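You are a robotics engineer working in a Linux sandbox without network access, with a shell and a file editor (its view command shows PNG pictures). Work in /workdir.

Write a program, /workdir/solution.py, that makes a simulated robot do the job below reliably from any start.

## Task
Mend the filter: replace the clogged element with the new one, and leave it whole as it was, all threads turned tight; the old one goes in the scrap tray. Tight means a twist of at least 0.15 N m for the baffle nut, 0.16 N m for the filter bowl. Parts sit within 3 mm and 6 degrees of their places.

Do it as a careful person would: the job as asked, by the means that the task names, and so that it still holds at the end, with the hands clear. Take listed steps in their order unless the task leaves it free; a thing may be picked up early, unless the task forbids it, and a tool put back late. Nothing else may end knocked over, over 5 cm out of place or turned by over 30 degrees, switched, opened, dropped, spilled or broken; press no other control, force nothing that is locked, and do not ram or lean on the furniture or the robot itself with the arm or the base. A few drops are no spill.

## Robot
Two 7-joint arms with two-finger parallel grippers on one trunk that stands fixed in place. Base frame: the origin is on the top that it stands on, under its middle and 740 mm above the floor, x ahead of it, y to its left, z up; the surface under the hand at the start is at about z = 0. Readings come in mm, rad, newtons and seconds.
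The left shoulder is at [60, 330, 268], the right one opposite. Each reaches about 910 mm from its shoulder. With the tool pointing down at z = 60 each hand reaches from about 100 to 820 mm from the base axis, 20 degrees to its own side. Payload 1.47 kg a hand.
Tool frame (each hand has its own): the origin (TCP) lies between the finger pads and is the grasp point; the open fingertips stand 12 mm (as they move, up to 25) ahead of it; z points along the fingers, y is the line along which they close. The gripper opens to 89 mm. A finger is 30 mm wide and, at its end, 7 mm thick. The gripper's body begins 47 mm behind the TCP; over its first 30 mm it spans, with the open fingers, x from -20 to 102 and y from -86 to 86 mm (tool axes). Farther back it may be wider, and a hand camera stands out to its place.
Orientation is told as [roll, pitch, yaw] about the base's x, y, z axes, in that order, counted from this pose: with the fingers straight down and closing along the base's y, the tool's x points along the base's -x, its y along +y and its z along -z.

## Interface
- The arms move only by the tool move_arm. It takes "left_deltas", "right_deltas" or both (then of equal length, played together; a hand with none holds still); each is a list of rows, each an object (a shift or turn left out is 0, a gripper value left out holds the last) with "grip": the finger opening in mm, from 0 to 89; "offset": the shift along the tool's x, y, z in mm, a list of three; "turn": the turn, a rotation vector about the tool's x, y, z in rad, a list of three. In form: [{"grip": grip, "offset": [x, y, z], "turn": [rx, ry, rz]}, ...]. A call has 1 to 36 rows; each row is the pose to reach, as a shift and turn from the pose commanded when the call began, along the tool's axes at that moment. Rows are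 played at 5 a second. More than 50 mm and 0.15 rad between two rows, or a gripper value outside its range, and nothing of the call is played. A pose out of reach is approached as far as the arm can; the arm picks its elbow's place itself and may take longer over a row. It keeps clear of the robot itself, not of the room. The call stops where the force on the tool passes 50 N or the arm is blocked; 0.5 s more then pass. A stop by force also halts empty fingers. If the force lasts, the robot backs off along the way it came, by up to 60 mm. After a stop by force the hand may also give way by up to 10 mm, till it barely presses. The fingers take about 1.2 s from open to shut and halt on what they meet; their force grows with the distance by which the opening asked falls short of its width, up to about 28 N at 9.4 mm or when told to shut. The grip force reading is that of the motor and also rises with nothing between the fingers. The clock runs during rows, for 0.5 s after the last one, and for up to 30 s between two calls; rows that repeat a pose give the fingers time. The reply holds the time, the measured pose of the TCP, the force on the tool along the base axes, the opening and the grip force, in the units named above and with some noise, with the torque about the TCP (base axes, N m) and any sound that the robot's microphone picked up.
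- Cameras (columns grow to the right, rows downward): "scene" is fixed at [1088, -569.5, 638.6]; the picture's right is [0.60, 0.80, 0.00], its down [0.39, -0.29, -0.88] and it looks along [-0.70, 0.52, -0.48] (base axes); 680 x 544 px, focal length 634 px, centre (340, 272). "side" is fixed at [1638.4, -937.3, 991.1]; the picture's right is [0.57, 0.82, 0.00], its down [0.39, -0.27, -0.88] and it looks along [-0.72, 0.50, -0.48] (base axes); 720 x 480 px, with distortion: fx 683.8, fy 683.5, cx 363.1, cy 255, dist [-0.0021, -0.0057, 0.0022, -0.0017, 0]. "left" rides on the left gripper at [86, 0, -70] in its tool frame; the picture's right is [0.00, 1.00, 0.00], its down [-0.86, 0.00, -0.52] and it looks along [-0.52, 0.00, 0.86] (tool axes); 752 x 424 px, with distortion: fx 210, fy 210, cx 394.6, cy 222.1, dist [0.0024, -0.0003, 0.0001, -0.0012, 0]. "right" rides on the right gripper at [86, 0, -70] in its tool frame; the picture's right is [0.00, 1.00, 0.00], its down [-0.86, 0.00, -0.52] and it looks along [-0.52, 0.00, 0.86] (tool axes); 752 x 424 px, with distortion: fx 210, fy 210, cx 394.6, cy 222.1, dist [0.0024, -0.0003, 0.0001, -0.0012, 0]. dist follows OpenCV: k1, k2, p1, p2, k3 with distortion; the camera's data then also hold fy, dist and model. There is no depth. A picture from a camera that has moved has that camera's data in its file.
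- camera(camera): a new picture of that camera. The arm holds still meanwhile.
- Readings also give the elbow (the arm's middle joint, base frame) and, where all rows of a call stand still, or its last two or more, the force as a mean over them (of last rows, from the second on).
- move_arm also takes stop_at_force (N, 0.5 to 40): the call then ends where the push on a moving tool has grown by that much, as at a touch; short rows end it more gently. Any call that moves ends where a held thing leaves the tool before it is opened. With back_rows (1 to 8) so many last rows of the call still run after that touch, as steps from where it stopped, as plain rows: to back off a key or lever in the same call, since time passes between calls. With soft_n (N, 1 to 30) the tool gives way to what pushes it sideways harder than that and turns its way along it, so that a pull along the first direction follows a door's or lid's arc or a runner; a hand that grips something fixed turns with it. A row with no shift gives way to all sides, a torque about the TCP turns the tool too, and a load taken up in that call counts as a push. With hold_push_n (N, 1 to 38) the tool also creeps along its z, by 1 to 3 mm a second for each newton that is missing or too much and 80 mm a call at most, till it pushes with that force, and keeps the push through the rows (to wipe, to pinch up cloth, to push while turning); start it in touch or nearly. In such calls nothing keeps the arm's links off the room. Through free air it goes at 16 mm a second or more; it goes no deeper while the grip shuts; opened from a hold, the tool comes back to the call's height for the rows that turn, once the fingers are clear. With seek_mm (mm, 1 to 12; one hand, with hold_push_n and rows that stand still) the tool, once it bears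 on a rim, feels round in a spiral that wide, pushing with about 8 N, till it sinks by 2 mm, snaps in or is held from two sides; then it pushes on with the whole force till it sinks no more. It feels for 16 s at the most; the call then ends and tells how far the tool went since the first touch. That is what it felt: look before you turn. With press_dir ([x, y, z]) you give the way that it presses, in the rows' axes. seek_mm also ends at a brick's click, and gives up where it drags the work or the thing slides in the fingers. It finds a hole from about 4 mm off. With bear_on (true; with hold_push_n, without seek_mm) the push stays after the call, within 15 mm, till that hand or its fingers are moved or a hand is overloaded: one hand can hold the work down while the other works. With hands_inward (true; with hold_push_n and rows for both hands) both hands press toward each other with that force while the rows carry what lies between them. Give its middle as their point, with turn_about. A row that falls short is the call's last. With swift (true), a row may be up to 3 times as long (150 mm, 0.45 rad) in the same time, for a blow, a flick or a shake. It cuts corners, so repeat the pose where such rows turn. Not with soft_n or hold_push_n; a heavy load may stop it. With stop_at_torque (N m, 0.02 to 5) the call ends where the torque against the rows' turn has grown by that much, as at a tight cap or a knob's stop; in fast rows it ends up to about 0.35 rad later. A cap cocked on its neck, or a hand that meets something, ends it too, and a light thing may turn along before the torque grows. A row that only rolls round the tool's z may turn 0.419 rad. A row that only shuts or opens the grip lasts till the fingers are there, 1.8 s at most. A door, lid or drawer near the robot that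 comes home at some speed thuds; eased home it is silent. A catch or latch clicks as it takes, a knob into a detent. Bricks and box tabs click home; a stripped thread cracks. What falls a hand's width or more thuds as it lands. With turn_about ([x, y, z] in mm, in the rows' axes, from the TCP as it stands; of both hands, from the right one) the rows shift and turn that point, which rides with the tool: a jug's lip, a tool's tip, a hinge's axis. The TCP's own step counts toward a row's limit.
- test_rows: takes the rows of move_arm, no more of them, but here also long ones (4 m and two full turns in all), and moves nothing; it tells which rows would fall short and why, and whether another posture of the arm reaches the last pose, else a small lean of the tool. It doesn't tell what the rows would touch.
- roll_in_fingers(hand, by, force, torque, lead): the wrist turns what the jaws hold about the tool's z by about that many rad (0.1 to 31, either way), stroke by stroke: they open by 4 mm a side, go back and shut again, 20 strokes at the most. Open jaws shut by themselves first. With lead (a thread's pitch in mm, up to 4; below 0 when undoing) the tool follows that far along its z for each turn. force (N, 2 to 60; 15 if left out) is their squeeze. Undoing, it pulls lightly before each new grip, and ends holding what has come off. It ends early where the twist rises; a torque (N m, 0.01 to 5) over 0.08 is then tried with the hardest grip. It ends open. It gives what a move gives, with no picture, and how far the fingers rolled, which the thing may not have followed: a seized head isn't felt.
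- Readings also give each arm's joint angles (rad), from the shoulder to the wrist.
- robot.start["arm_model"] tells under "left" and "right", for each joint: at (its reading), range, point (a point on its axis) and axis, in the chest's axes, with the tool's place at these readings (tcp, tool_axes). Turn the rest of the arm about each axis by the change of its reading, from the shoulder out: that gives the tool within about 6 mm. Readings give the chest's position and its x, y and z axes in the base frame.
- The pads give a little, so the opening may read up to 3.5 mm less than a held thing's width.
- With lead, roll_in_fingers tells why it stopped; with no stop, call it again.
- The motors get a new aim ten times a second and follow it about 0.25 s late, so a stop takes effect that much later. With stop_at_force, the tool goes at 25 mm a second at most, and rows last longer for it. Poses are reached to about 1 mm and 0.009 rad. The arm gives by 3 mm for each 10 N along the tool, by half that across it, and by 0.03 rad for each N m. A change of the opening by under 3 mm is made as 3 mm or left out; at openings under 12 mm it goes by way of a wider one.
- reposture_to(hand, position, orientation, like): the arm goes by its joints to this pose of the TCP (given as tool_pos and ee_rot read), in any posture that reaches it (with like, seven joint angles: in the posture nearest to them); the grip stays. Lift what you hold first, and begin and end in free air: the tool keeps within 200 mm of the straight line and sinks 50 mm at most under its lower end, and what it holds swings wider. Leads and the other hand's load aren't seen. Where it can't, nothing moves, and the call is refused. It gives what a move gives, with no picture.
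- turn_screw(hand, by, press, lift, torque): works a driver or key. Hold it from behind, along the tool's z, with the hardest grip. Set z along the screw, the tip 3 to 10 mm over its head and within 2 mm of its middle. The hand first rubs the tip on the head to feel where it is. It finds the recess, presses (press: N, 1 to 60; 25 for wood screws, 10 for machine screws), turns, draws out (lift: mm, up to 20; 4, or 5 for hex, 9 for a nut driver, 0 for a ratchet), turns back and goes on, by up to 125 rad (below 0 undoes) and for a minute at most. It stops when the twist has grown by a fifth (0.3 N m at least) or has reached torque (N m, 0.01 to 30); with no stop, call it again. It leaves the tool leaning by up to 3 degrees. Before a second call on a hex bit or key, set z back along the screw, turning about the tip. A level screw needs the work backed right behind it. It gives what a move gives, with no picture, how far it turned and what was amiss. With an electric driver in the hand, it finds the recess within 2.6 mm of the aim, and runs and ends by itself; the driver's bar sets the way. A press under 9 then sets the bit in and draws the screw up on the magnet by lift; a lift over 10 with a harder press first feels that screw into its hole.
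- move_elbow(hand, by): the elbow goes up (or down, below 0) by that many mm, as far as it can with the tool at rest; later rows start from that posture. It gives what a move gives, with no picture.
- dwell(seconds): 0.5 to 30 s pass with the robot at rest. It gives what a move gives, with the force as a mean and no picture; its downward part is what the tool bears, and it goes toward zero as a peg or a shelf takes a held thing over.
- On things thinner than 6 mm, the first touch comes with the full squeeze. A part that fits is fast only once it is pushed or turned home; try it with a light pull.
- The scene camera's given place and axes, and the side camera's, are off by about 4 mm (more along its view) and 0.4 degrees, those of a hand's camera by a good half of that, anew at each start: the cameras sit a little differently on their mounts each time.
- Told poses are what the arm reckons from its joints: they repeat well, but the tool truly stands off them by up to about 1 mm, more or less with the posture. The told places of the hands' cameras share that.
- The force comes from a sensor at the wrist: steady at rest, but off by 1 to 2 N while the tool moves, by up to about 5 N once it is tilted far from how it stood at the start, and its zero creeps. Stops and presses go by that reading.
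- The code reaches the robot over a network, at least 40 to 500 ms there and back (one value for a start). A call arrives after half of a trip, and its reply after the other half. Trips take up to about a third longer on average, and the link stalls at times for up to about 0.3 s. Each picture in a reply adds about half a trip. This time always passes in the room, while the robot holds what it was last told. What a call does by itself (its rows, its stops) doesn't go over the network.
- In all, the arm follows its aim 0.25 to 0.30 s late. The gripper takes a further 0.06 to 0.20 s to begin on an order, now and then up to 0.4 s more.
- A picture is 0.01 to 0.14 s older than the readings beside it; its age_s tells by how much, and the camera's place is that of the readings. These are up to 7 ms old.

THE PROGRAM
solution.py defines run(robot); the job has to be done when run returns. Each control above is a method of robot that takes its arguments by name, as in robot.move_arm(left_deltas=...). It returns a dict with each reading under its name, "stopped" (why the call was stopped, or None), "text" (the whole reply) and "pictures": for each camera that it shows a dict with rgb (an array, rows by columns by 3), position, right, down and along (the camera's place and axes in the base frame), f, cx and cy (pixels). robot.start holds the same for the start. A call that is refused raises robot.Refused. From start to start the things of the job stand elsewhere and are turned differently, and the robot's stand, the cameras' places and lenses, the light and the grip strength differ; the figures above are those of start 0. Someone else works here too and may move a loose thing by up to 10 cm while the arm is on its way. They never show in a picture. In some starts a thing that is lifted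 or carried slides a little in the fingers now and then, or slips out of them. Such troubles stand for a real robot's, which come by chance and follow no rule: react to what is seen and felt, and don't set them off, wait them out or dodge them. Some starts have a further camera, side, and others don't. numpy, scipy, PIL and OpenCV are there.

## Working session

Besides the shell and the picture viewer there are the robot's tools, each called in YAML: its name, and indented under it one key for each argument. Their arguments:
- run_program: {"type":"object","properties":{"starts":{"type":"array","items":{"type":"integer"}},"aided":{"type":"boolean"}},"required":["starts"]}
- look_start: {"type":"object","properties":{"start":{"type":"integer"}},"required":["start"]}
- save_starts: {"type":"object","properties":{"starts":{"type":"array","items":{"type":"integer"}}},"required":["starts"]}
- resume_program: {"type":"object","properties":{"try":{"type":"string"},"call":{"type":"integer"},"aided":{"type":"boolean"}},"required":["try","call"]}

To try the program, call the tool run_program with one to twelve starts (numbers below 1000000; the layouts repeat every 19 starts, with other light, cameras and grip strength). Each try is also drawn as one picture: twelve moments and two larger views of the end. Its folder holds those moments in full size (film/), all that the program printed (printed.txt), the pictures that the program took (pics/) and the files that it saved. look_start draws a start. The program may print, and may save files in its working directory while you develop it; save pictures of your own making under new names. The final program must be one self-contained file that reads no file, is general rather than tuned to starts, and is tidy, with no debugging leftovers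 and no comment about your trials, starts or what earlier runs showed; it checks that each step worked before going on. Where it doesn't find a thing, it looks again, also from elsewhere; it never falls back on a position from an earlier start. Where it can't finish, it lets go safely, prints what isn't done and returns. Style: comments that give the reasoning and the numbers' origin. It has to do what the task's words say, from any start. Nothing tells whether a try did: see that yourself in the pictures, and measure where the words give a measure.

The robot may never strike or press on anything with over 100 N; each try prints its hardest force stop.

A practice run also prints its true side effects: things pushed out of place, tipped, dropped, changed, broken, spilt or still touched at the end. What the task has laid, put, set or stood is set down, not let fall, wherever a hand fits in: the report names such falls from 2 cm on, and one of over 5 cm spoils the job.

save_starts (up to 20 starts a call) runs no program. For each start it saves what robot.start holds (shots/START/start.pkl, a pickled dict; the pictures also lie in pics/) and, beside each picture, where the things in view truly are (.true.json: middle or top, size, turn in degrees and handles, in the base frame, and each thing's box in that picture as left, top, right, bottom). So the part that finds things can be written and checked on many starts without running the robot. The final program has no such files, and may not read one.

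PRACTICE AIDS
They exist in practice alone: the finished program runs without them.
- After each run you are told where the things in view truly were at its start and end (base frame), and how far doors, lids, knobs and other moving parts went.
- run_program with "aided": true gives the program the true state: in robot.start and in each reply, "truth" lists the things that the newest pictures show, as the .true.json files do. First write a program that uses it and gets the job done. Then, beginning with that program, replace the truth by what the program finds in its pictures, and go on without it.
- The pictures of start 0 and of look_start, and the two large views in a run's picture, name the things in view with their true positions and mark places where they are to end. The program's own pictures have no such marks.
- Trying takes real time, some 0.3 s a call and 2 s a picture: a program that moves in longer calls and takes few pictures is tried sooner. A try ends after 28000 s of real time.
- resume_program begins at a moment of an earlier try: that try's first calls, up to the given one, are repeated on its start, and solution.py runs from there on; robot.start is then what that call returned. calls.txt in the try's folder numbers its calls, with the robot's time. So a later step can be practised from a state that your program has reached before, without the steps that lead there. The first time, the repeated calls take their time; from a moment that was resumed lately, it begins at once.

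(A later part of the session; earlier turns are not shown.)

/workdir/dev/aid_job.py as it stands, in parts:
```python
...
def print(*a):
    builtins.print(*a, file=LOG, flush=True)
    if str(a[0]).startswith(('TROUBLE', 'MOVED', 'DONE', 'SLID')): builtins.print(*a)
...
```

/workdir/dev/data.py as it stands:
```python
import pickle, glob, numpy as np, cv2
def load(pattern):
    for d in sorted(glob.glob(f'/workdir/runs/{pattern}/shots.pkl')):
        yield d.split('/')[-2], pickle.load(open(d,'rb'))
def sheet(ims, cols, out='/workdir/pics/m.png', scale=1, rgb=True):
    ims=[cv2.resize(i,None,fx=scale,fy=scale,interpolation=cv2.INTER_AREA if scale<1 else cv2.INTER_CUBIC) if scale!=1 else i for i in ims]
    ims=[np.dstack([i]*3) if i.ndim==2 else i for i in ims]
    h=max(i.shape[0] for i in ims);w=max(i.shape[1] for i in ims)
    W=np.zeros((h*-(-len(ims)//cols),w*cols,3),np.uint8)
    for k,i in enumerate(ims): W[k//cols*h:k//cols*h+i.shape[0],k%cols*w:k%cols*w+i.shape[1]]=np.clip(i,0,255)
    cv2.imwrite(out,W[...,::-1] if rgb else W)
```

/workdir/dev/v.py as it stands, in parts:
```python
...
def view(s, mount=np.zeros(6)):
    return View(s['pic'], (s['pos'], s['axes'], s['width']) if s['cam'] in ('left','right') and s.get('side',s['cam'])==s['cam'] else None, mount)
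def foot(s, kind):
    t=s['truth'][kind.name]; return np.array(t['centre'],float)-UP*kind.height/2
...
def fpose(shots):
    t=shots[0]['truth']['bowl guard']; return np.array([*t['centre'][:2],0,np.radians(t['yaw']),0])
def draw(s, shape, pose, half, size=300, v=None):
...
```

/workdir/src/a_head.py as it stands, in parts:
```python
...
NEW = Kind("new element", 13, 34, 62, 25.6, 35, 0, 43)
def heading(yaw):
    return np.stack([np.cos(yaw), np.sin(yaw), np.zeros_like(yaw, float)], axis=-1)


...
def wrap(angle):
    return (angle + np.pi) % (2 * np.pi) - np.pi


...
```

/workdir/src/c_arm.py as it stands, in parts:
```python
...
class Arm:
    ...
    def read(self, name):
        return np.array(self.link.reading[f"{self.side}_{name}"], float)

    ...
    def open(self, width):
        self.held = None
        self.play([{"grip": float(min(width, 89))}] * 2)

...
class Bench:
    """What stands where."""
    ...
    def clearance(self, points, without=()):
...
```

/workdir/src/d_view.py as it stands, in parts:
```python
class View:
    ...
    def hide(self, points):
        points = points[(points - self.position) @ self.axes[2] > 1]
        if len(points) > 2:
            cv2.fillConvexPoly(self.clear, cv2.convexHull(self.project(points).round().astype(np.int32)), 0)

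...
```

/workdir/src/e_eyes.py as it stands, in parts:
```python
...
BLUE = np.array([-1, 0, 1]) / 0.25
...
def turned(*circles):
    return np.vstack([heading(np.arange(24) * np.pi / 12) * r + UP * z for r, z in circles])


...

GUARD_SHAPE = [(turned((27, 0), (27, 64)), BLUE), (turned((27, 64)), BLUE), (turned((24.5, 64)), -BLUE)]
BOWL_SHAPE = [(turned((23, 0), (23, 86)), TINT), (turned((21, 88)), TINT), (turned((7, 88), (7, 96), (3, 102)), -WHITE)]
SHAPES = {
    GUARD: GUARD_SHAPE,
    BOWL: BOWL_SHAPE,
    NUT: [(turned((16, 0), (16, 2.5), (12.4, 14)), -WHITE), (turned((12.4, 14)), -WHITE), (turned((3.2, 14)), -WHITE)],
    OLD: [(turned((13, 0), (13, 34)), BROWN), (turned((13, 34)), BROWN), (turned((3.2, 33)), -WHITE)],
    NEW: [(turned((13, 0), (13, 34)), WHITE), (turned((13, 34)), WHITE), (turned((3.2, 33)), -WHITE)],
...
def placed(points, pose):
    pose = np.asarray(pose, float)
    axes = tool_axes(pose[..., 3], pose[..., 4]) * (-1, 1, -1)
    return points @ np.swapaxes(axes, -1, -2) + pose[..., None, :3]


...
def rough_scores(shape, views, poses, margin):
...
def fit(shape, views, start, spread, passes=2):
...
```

View /workdir/pics/m.png

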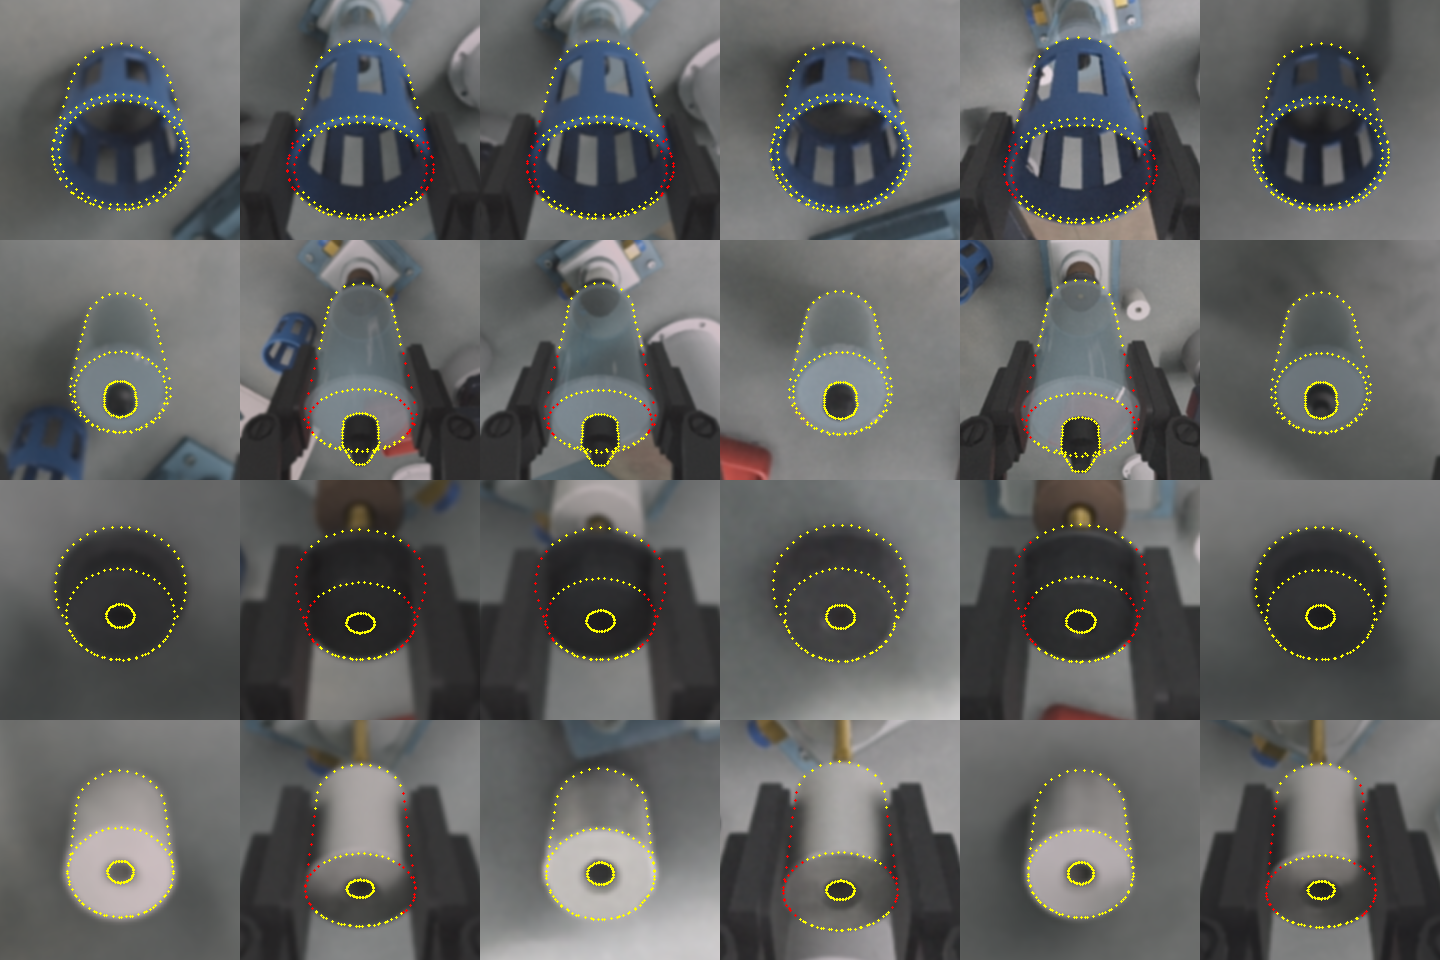

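```bash
cd /workdir && python3 - <<'E'
s=open('src/e_eyes.py').read()
s=s.replace("(turned((24.5, 64)), -BLUE)","(turned((24.2, 64)), -BLUE)").replace("(3, 102))","(2.5, 102))").replace("(16, 2.5), (12.4, 14)","(16, 3), (12.3, 14)").replace("turned((12.4, 14))","turned((12.3, 14))").replace("turned((3.2, 14))","turned((3.4, 14))").replace("turned((3.2, 33))","turned((3, 33))")
s+='''

def search(shape, views, poses, step, spread, tries=3):
    scores = np.concatenate([rough_scores(shape, views, part, step * 1.1) for part in np.array_split(poses, len(poses) // 8000 + 1)])
    found = []
    for _ in range(tries):
        pose = poses[np.argmax(scores)]
        found.append((*fit(shape, views, pose, spread), scores.max(), pose))
        scores[np.linalg.norm(poses[:, :2] - pose[:2], axis=1) < 6 * step] = -1
    return found


def grid(step, yaws=(0,), z=0, tilt=0, centre=(450, 0), half=(450, 600)):
    axes = [np.arange(c - h, c + h + 1, step) for c, h in zip(centre, half)]
    return np.stack(np.meshgrid(*axes, z, yaws, tilt), axis=-1).reshape(-1, 5).astype(float)
'''
open('src/e_eyes.py','w').write(s)
E
cat >> dev/v.py <<'E'
def tray_pose(s):
    t=s['truth']['filter scrap']; return np.array([*t['top'][:2],0,np.radians(t['yaw']),0])
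def leaf_pose(s):
    t=s['truth']['leaflet']; a=np.radians(t['yaw']); return np.array([*(np.array(t['centre'][:2])-96.5*heading(a+np.pi/2)[:2]),0,a,0])
E
cat > /tmp/a.py <<'E'
import sys,time; sys.path.insert(0,'/workdir/dev')
from v import *
np.set_printoptions(precision=2,suppress=True,linewidth=170)
ims=[]
for n,sh in list(load('020_*'))[:6]:
    P=[s for s in sh if s['tag']=='park' and s['cam']!='scene']; V=[view(s) for s in P]
    print(n)
    for name,T,step,yaws,sp in (('leaflet',leaf_pose(P[-1]),25,np.arange(36)*np.pi/18,[15,15,0,.06,0]),('filter',fpose(sh),8,np.arange(6)*np.pi/6,[5,5,0,.15,0]),('tray',tray_pose(P[-1]),12,np.arange(10)*np.pi/10,[7,7,0,.1,0]),(NEW,np.r_[foot(P[-1],NEW),0,0],5,[0],[3,3,0,0,0])):
        t=time.time(); F=search(SHAPES[name],V,grid(step,yaws),step,sp)
        print('  ',str(getattr(name,'name',name))[:6],round(time.time()-t,1),' | '.join(f"{(p[:2]-T[:2]).round(0)} {wrap(2*(p[3]-T[3]))/2:.2f} s={sc:.2f} r={r:.2f}" for p,sc,r,_ in F))
        if name=='leaflet': ims.append(draw(P[0],SHAPES[name],T,260,300,V[0]))
sheet(ims,6)
E
python3 /tmp/a.py
```

```text
020_start41
   leafle 0.7 [-0. -0.] 0.00 s=0.63 r=0.41 | [ 107. -118.] 0.00 s=0.30 r=0.36 | [118. 109.] 0.04 s=0.11 r=0.33
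   filter 2.2 [-1. -2.] 0.68 s=0.37 r=0.52 | [-142.  287.] 1.01 s=0.17 r=0.40 | [-9. 46.] -0.99 s=0.15 r=0.35
   tray 0.7 [-1.  1.] -0.01 s=0.52 r=0.46 | [31.  8.] -0.03 s=0.18 r=0.21 | [-56. -13.] -0.05 s=0.17 r=0.21
   new el 1.1 [-1. -2.] 0.00 s=0.50 r=0.50 | [-339.  834.] 0.00 s=0.29 r=0.40 | [-254.  567.] 0.00 s=0.21 r=0.35
020_start44
   leafle 0.6 [-4.  5.] -0.01 s=0.56 r=0.38 | [299.  47.] -0.01 s=0.32 r=0.36 | [-28. 151.] -0.01 s=0.32 r=0.34
   filter 2.1 [-7. -1.] 0.00 s=0.49 r=0.52 | [11. 49.] -0.90 s=0.18 r=0.36 | [-91. 195.] 1.37 s=0.14 r=0.31
   tray 0.6 [-6.  1.] -0.00 s=0.51 r=0.48 | [12. 44.] 0.02 s=0.18 r=0.22 | [-41. -85.] -1.16 s=0.05 r=0.17
   new el 1.0 [-8. -1.] 0.00 s=0.53 r=0.60 | [ -18. -226.] 0.00 s=0.19 r=0.36 | [-63. 481.] 0.00 s=0.28 r=0.35
020_start46Traceback (most recent call last):
  File "/tmp/a.py", line 8, in <module>
    for name,T,step,yaws,sp in (('leaflet',leaf_pose(P[-1]),25,np.arange(36)*np.pi/18,[15,15,0,.06,0]),('filter',fpose(sh),8,np.arange(6)*np.pi/6,[5,5,0,.15,0]),('tray',tray_pose(P[-1]),12,np.arange(10)*np.pi/10,[7,7,0,.1,0]),(NEW,np.r_[foot(P[-1],NEW),0,0],5,[0],[3,3,0,0,0])):
                                           ~~~~~~~~~^^^^^^^
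  File "/workdir/dev/v.py", line 62, in leaf_pose
    t=s['truth']['leaflet']; a=np.radians(t['yaw']); return np.array([*(np.array(t['centre'][:2])-96.5*heading(a+np.pi/2)[:2]),0,a,0])
      ~~~~~~~~~~^^^^^^^^^^^
KeyError: 'leaflet'
```

View /workdir/pics/m.png

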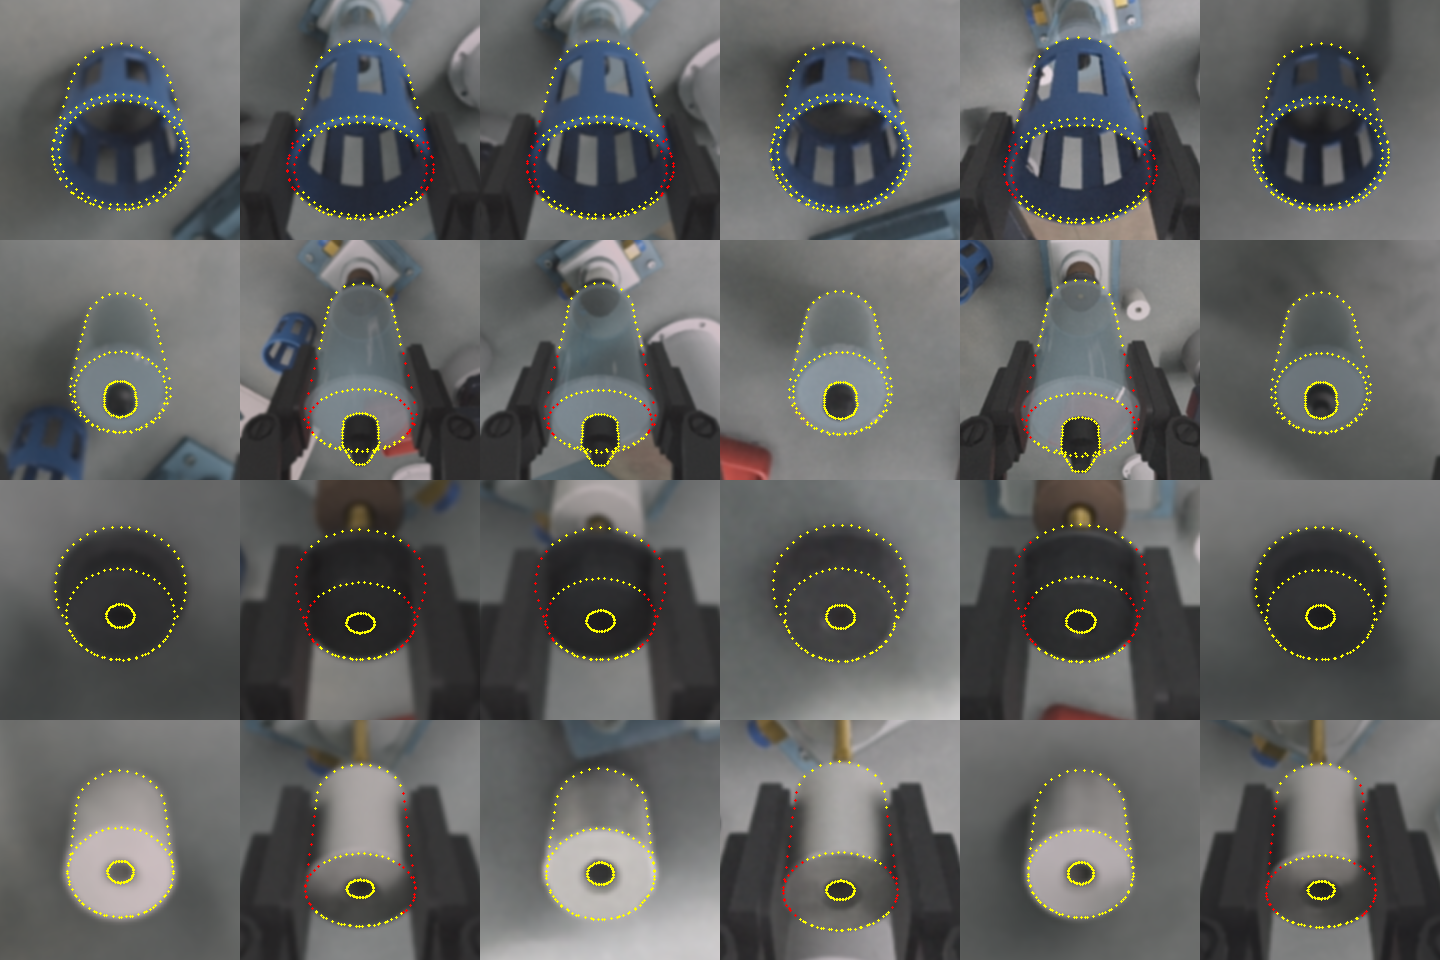

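```bash
cd /workdir && cat > /tmp/a.py <<'E'
import sys,time,json; sys.path.insert(0,'/workdir/dev')
from v import *
np.set_printoptions(precision=2,suppress=True,linewidth=170)
for n in range(19):
    T={}
    for f in glob.glob(f'/workdir/shots/{n}/**/*.true.json',recursive=True):
        d=json.load(open(f))
        for t in (d if isinstance(d,list) else d.get('things',[])): T[t['name']]=t
    g=lambda k:(T[k].get('centre') or T[k].get('top'))[:2] if k in T else None
    print(n,g('bowl guard'),g('new element'),g('filter scrap'),g('leaflet'),T.get('leaflet',{}).get('size'),T.get('leaflet',{}).get('yaw'),[k for k in T if k not in('bowl guard','new element','filter scrap','leaflet','scrap tray','filter bowl','baffle nut','clogged element')])
name, shots = next(load('020_start46'))
sheet([s['pic']['rgb'] for s in shots if s['tag'] in('park',)]+[shots[3]['pic']['rgb']],2,scale=0.7)
E
python3 /tmp/a.py
```

```text
0 [500.0, -57.0] [647.0, -44.0] [199.0, -135.0] [623.0, 190.0] [420.0, 193.0, 265.0] -4.0 []
1 [207.0, -76.0] [429.0, -139.0] [85.0, 149.0] [490.0, 75.0] [420.0, 193.0, 265.0] -60.0 []
2 [600.0, 57.0] [496.0, 158.0] [767.0, 48.0] None None None []
3 [172.0, -182.0] [369.0, -247.0] [108.0, 106.0] [474.0, 41.0] [420.0, 193.0, 265.0] -48.0 []
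4 [313.0, -182.0] [424.0, -161.0] [154.0, 95.0] [524.0, 116.0] [420.0, 193.0, 265.0] -65.0 []
5 [600.0, 57.0] [488.0, -53.0] [832.0, 154.0] None None None []
6 [193.0, -150.0] [128.0, -91.0] [192.0, 142.0] [590.0, -84.0] [420.0, 193.0, 265.0] -80.0 []
7 [278.0, -146.0] [514.0, -351.0] [180.0, 86.0] [510.0, 89.0] [420.0, 193.0, 265.0] -51.0 []
8 [600.0, 57.0] [538.0, 174.0] [870.0, -4.0] None None None []
9 [600.0, 57.0] [618.0, -50.0] [783.0, 122.0] [592.0, -322.0] [420.0, 193.0, 265.0] -171.0 []
10 [243.0, -111.0] [378.0, -82.0] [137.0, 87.0] [586.0, 61.0] [420.0, 193.0, 265.0] -31.0 []
11 [313.0, -182.0] [403.0, -256.0] [179.0, -48.0] [540.0, -8.0] [420.0, 193.0, 265.0] -48.0 []
12 [500.0, -57.0] [623.0, -99.0] [206.0, -23.0] [582.0, 218.0] [420.0, 193.0, 265.0] 8.0 []
13 [207.0, -217.0] [457.0, -343.0] [104.0, 102.0] [511.0, -69.0] [420.0, 193.0, 265.0] -32.0 []
14 [313.0, -182.0] [425.0, -104.0] [203.0, -32.0] [633.0, -49.0] [420.0, 193.0, 265.0] -43.0 []
15 [600.0, 57.0] [415.0, 123.0] [866.0, 147.0] [593.0, -217.0] [420.0, 193.0, 265.0] 165.0 []
16 [600.0, 57.0] [657.0, 134.0] [888.0, 127.0] None None None []
17 [193.0, 50.0] [215.0, -222.0] [217.0, 221.0] [508.0, -39.0] [420.0, 193.0, 265.0] -89.0 []
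18 [193.0, -50.0] [194.0, -278.0] [284.0, 227.0] [501.0, -48.0] [420.0, 193.0, 265.0] -93.0 []
```

View /workdir/pics/m.png

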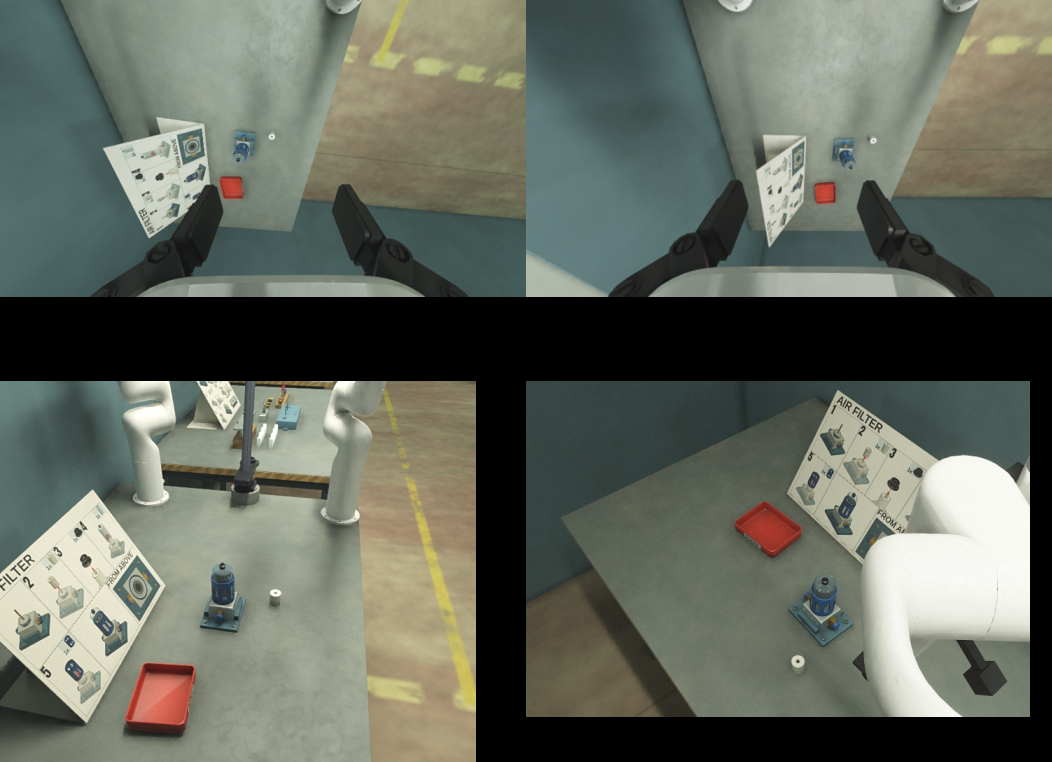

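```bash
cd /workdir && sed -i 's/centre=(450, 0), half=(450, 600)/centre=(520, 0), half=(480, 600)/' src/e_eyes.py && cat > /tmp/a.py <<'E'
import sys,time; sys.path.insert(0,'/workdir/dev')
from v import *
np.set_printoptions(precision=0,suppress=True,linewidth=170)
mode=sys.argv[1]
for n,sh in list(load('0[12][089]_*')):
    P=[s for s in sh if s['tag']=='park' and s['cam']!='scene']
    if not P: continue
    S=P+[s for s in sh if s['tag']=='park' and s['cam']=='scene' and 's' in mode]+[s for s in sh if s['tag']=='start' and s['cam'] in('left','right') and 't' in mode]
    V=[view(s) for s in S]; out=n[4:]
    for name,T,step,yaws,sp in (('leaflet',leaf_pose(P[-1]) if 'leaflet' in P[-1]['truth'] else np.zeros(5),25,np.arange(36)*np.pi/18,[15,15,0,.06,0]),('filter',fpose(sh),10,np.arange(6)*np.pi/6,[5,5,0,.15,0]),('tray',tray_pose(P[-1]),12,np.arange(10)*np.pi/10,[7,7,0,.1,0]),(NEW,np.r_[foot(P[-1],NEW),0,0],5,[0],[3,3,0,0,0])):
        G=grid(step,yaws)
        if name!='leaflet':
            b=Bench(); b.leaflet=L[[0,1,3]]; G=G[b.clearance(G[:,:3])>5]
        F=sorted(search(SHAPES[name],V,G,step,sp),key=lambda f:-f[1]); p,sc,r,_=F[0]
        if name=='leaflet':
            L=p
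            for v in V: v.hide(placed(SHAPES[name][0][0],L))
        e=np.linalg.norm(p[:2]-T[:2])
        out+=f" |{'!!' if e>15 and T.any() else ''} {e if T.any() else -1:.0f} {wrap(2*(p[3]-T[3]))/2:.2f} s{sc:.2f}/{F[1][1]:.2f} r{r:.2f}"
    print(out)
E
python3 /tmp/a.py p > /tmp/p.txt & python3 /tmp/a.py st > /tmp/s.txt; wait; cat /tmp/p.txt; echo; cat /tmp/s.txt
```

```text
start1 | 2 -0.01 s0.66/0.31 r0.42 | 3 -0.02 s0.54/0.13 r0.52 | 5 -0.01 s0.36/0.09 r0.32 | 3 0.00 s0.60/0.21 r0.67
start13 | 2 -0.00 s0.61/0.09 r0.44 | 0 0.77 s0.45/0.18 r0.54 | 2 -0.03 s0.56/0.15 r0.51 | 1 0.00 s0.49/0.27 r0.45
start16 | -1 0.14 s0.64/0.34 r0.55 | 2 -0.16 s0.48/0.13 r0.60 | 2 0.01 s0.56/0.11 r0.48 | 4 0.00 s0.41/0.25 r0.48
start17 | 4 -0.01 s0.68/0.34 r0.41 | 3 -0.02 s0.54/0.14 r0.53 | 2 0.01 s0.60/0.16 r0.57 | 4 0.00 s0.63/0.31 r0.72
start18 | 3 0.00 s0.55/0.09 r0.43 | 3 -0.01 s0.49/0.20 r0.53 | 4 -0.01 s0.49/0.15 r0.56 | 4 0.00 s0.59/0.36 r0.69
start6 | 2 -0.01 s0.68/0.33 r0.54 | 3 0.03 s0.47/0.14 r0.53 | 4 -0.01 s0.51/0.09 r0.48 | 3 0.00 s0.56/0.42 r0.62
start19 | 1 -0.00 s0.57/0.08 r0.41 | 2 -0.02 s0.48/0.15 r0.53 | 3 0.01 s0.51/0.20 r0.57 | 3 0.00 s0.37/0.15 r0.38
start21 | -1 -0.08 s0.60/0.14 r0.44 | 1 0.60 s0.45/0.10 r0.63 | 3 -0.01 s0.55/0.21 r0.53 | 1 0.00 s0.57/0.24 r0.61
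start22 | 3 -0.00 s0.63/0.11 r0.51 | 2 1.26 s0.42/0.16 r0.58 | 2 0.00 s0.56/0.20 r0.60 | 0 0.00 s0.55/0.37 r0.57
start23 | 2 0.01 s0.66/0.05 r0.52 | 4 0.00 s0.49/0.17 r0.49 | 6 -0.01 s0.49/0.21 r0.47 | 3 0.00 s0.53/0.45 r0.68
start24 | -1 -0.12 s0.62/0.29 r0.40 | 4 -0.03 s0.56/0.16 r0.58 | 2 0.04 s0.53/0.13 r0.48 | 4 0.00 s0.52/0.22 r0.55
start26 | 3 -0.01 s0.57/0.29 r0.52 | 3 0.03 s0.49/0.15 r0.55 | 1 -0.00 s0.59/0.21 r0.53 |!! 767 0.00 s0.48/0.35 r0.43
start27 | -1 -0.02 s0.62/0.33 r0.54 | 3 -0.05 s0.52/0.10 r0.54 | 3 0.01 s0.52/0.24 r0.51 | 1 0.00 s0.39/0.21 r0.42
start28 | 2 0.00 s0.66/0.32 r0.56 | 3 0.02 s0.53/0.13 r0.54 | 4 -0.03 s0.55/0.15 r0.52 | 2 0.00 s0.49/0.27 r0.54
start41 | 0 0.00 s0.63/0.33 r0.46 | 2 -0.02 s0.51/0.15 r0.51 | 1 -0.01 s0.51/0.13 r0.50 | 2 0.00 s0.50/0.48 r0.50
start44 | 6 -0.01 s0.56/0.32 r0.40 | 7 0.00 s0.49/0.15 r0.52 | 6 -0.00 s0.51/0.15 r0.48 | 8 0.00 s0.53/0.48 r0.60
start46 | -1 -0.03 s0.58/0.30 r0.39 | 2 -0.44 s0.44/0.12 r0.58 | 7 0.01 s0.55/0.19 r0.49 | 4 0.00 s0.42/0.29 r0.48
start48 | 3 -0.01 s0.50/0.12 r0.49 | 6 1.20 s0.39/0.16 r0.52 |!! 25 1.54 s0.26/0.19 r0.41 | 3 0.00 s0.47/0.34 r0.54
start49 | 2 0.01 s0.65/0.12 r0.51 | 2 -0.02 s0.50/0.14 r0.57 | 2 0.01 s0.55/0.19 r0.59 | 2 0.00 s0.56/0.33 r0.65
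start50 | 1 0.00 s0.66/0.19 r0.54 | 2 0.05 s0.48/0.17 r0.51 | 3 -0.00 s0.58/0.30 r0.57 |!! 444 0.00 s0.33/0.30 r0.38
start51 | 4 -0.00 s0.65/0.10 r0.46 | 2 0.88 s0.44/0.14 r0.54 | 3 -0.01 s0.58/0.19 r0.55 | 3 0.00 s0.58/0.32 r0.61
start52 | 5 0.00 s0.55/0.12 r0.47 | 5 1.19 s0.35/0.17 r0.43 | 3 0.01 s0.50/0.13 r0.48 | 5 0.00 s0.32/0.20 r0.36
start53 | 2 0.00 s0.50/0.24 r0.42 | 2 -0.22 s0.43/0.13 r0.55 | 0 0.05 s0.47/0.10 r0.47 | 3 0.00 s0.46/0.23 r0.45
start54 | 1 0.00 s0.64/0.31 r0.56 | 3 -0.46 s0.46/0.15 r0.62 | 4 0.02 s0.55/0.14 r0.51 | 3 0.00 s0.49/0.31 r0.52
start55 | 2 -0.01 s0.62/0.10 r0.43 | 3 0.03 s0.48/0.16 r0.59 | 2 0.00 s0.57/0.16 r0.56 | 4 0.00 s0.47/0.47 r0.62
start56 | 1 0.01 s0.59/0.09 r0.43 | 2 0.01 s0.47/0.09 r0.54 | 1 -0.00 s0.58/0.20 r0.58 | 2 0.00 s0.50/0.32 r0.55

start1 |!! 151 -0.01 s0.28/0.23 r0.38 | 4 -0.01 s0.59/0.15 r0.53 | 3 -0.00 s0.45/0.12 r0.48 | 4 0.00 s0.59/0.13 r0.66
start13 | 2 0.00 s0.65/0.29 r0.50 | 0 0.92 s0.41/0.10 r0.58 | 2 -0.01 s0.57/0.22 r0.57 | 0 0.00 s0.45/0.28 r0.46
start16 | -1 0.13 s0.58/0.34 r0.60 | 3 -0.00 s0.46/0.11 r0.63 | 7 0.01 s0.55/0.17 r0.56 | 4 0.00 s0.30/0.15 r0.34
start17 | 3 -0.01 s0.66/0.33 r0.43 | 3 -0.02 s0.46/0.17 r0.57 | 2 0.01 s0.61/0.20 r0.59 | 3 0.00 s0.53/0.38 r0.61
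start18 | 2 -0.00 s0.48/0.07 r0.46 | 4 0.01 s0.39/0.10 r0.55 | 5 -0.00 s0.49/0.18 r0.64 | 5 0.00 s0.42/0.35 r0.49
start6 | 3 -0.01 s0.65/0.29 r0.55 | 4 -0.01 s0.37/0.09 r0.39 | 3 0.00 s0.50/0.11 r0.52 |!! 587 0.00 s0.34/0.31 r0.32
start19 | 2 0.00 s0.62/0.17 r0.42 | 3 -0.00 s0.51/0.17 r0.58 | 2 -0.00 s0.46/0.16 r0.59 | 3 0.00 s0.44/0.14 r0.45
start21 | -1 -0.08 s0.62/0.32 r0.47 | 1 -0.01 s0.48/0.09 r0.58 | 3 0.00 s0.55/0.13 r0.57 | 1 0.00 s0.51/0.20 r0.57
start22 | 2 0.00 s0.58/0.29 r0.49 | 1 0.68 s0.34/0.19 r0.46 | 3 0.01 s0.50/0.16 r0.63 | 0 0.00 s0.45/0.34 r0.51
start23 | 2 0.02 s0.56/0.13 r0.49 | 4 0.01 s0.39/0.09 r0.45 | 5 0.01 s0.47/0.23 r0.60 |!! 668 0.00 s0.45/0.38 r0.42
start24 | -1 -0.12 s0.56/0.25 r0.50 | 5 -0.03 s0.55/0.13 r0.62 | 5 0.03 s0.58/0.21 r0.55 | 4 0.00 s0.44/0.22 r0.47
start26 | 3 -0.01 s0.51/0.29 r0.45 | 2 0.02 s0.48/0.07 r0.60 | 0 0.01 s0.58/0.20 r0.54 |!! 420 0.00 s0.43/0.42 r0.42
start27 | -1 -0.03 s0.63/0.36 r0.55 | 3 -0.01 s0.45/0.08 r0.58 | 4 -0.02 s0.56/0.22 r0.55 | 4 0.00 s0.37/0.26 r0.41
start28 | 2 -0.00 s0.64/0.28 r0.66 | 2 -0.03 s0.50/0.10 r0.64 | 2 -0.00 s0.58/0.20 r0.60 | 2 0.00 s0.43/0.27 r0.50
start41 | 3 0.00 s0.57/0.23 r0.54 | 2 -0.04 s0.49/0.10 r0.58 | 2 -0.01 s0.55/0.19 r0.54 | 2 0.00 s0.45/0.35 r0.48
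start44 | 6 -0.00 s0.45/0.29 r0.45 |!! 16 0.53 s0.14/0.08 r0.40 | 5 -0.01 s0.43/0.05 r0.53 |!! 788 0.00 s0.44/0.36 r0.49
start46 | -1 -0.03 s0.58/0.30 r0.41 | 2 0.02 s0.50/0.10 r0.64 | 5 0.00 s0.56/0.26 r0.56 | 2 0.00 s0.36/0.21 r0.45
start48 | 1 -0.01 s0.47/0.25 r0.49 | 1 0.06 s0.33/0.08 r0.53 |!! 21 1.56 s0.22/0.22 r0.40 |!! 362 0.00 s0.40/0.38 r0.50
start49 | 1 -0.01 s0.56/0.25 r0.52 | 2 -0.02 s0.43/0.10 r0.60 | 1 0.01 s0.48/0.13 r0.60 | 2 0.00 s0.48/0.33 r0.59
start50 | 2 0.01 s0.66/0.24 r0.65 | 2 0.01 s0.46/0.17 r0.60 | 1 -0.01 s0.57/0.27 r0.63 |!! 442 0.00 s0.36/0.30 r0.43
start51 | 4 -0.00 s0.66/0.06 r0.49 | 2 0.02 s0.44/0.17 r0.58 | 5 0.00 s0.55/0.14 r0.57 | 4 0.00 s0.55/0.37 r0.67
start52 | 11 0.01 s0.38/0.20 r0.55 | 5 0.07 s0.33/0.12 r0.49 | 4 0.01 s0.42/0.18 r0.48 |!! 511 0.00 s0.33/0.31 r0.38
start53 | 1 0.00 s0.52/0.28 r0.49 | 4 1.16 s0.39/0.07 r0.59 | 3 0.03 s0.53/0.10 r0.56 | 2 0.00 s0.42/0.23 r0.49
start54 | 2 0.00 s0.63/0.31 r0.63 | 3 0.03 s0.49/0.09 r0.61 | 1 0.03 s0.56/0.15 r0.58 | 4 0.00 s0.39/0.25 r0.41
start55 | 1 -0.01 s0.56/0.05 r0.47 | 1 0.00 s0.39/0.13 r0.58 |!! 23 -1.54 s0.30/0.17 r0.53 | 1 0.00 s0.39/0.36 r0.55
start56 |!! 107 0.38 s0.08/0.07 r0.39 | 1 -0.00 s0.40/0.21 r0.46 | 0 0.00 s0.55/0.17 r0.61 | 2 0.00 s0.40/0.33 r0.46
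```

```bash
cd /workdir && cat > /tmp/a.py <<'E'
import sys,time; sys.path.insert(0,'/workdir/dev')
from v import *
np.set_printoptions(precision=0,suppress=True,linewidth=170)
ims=[]
for n,sh in list(load('0[12][089]_*')):
    if n[9:] not in ('26','50','41','44','55','23','6','52'): continue
    P=[s for s in sh if s['tag']=='park' and s['cam']!='scene']
    V=[view(s) for s in P]; L=leaf_pose(P[-1]); T=np.r_[foot(P[-1],NEW),0,0]
    G=grid(5);b=Bench(); b.leaflet=L[[0,1,3]]; G=G[b.clearance(G[:,:3])>5]
    for v in V: v.hide(placed(SHAPES['leaflet'][0][0],L))
    F=sorted(search(SHAPES[NEW],V,G,5,[3,3,0,0,0]),key=lambda f:-f[1]); p=[f[0] for f in F if np.linalg.norm(f[0][:2]-T[:2])>20][0]
    print(n,T[:2],p[:2])
    ims+=[draw(s,SHAPES[NEW],q,90,160,v) for q in (T,p) for s,v in zip(P,V)]
sheet(ims,8)
E
python3 /tmp/a.py
```

```text
018_start6 [128. -91.] [828. 153.]
019_start23 [ 424. -161.] [471. 350.]
019_start26 [ 514. -351.] [560. 415.]
020_start41 [ 369. -247.] [496. 342.]
020_start44 [128. -91.] [678. 127.]
020_start50 [623. -99.] [444. 308.]
020_start52 [ 425. -104.] [  45. -118.]
020_start55 [ 215. -222.] [ 740. -318.]
```

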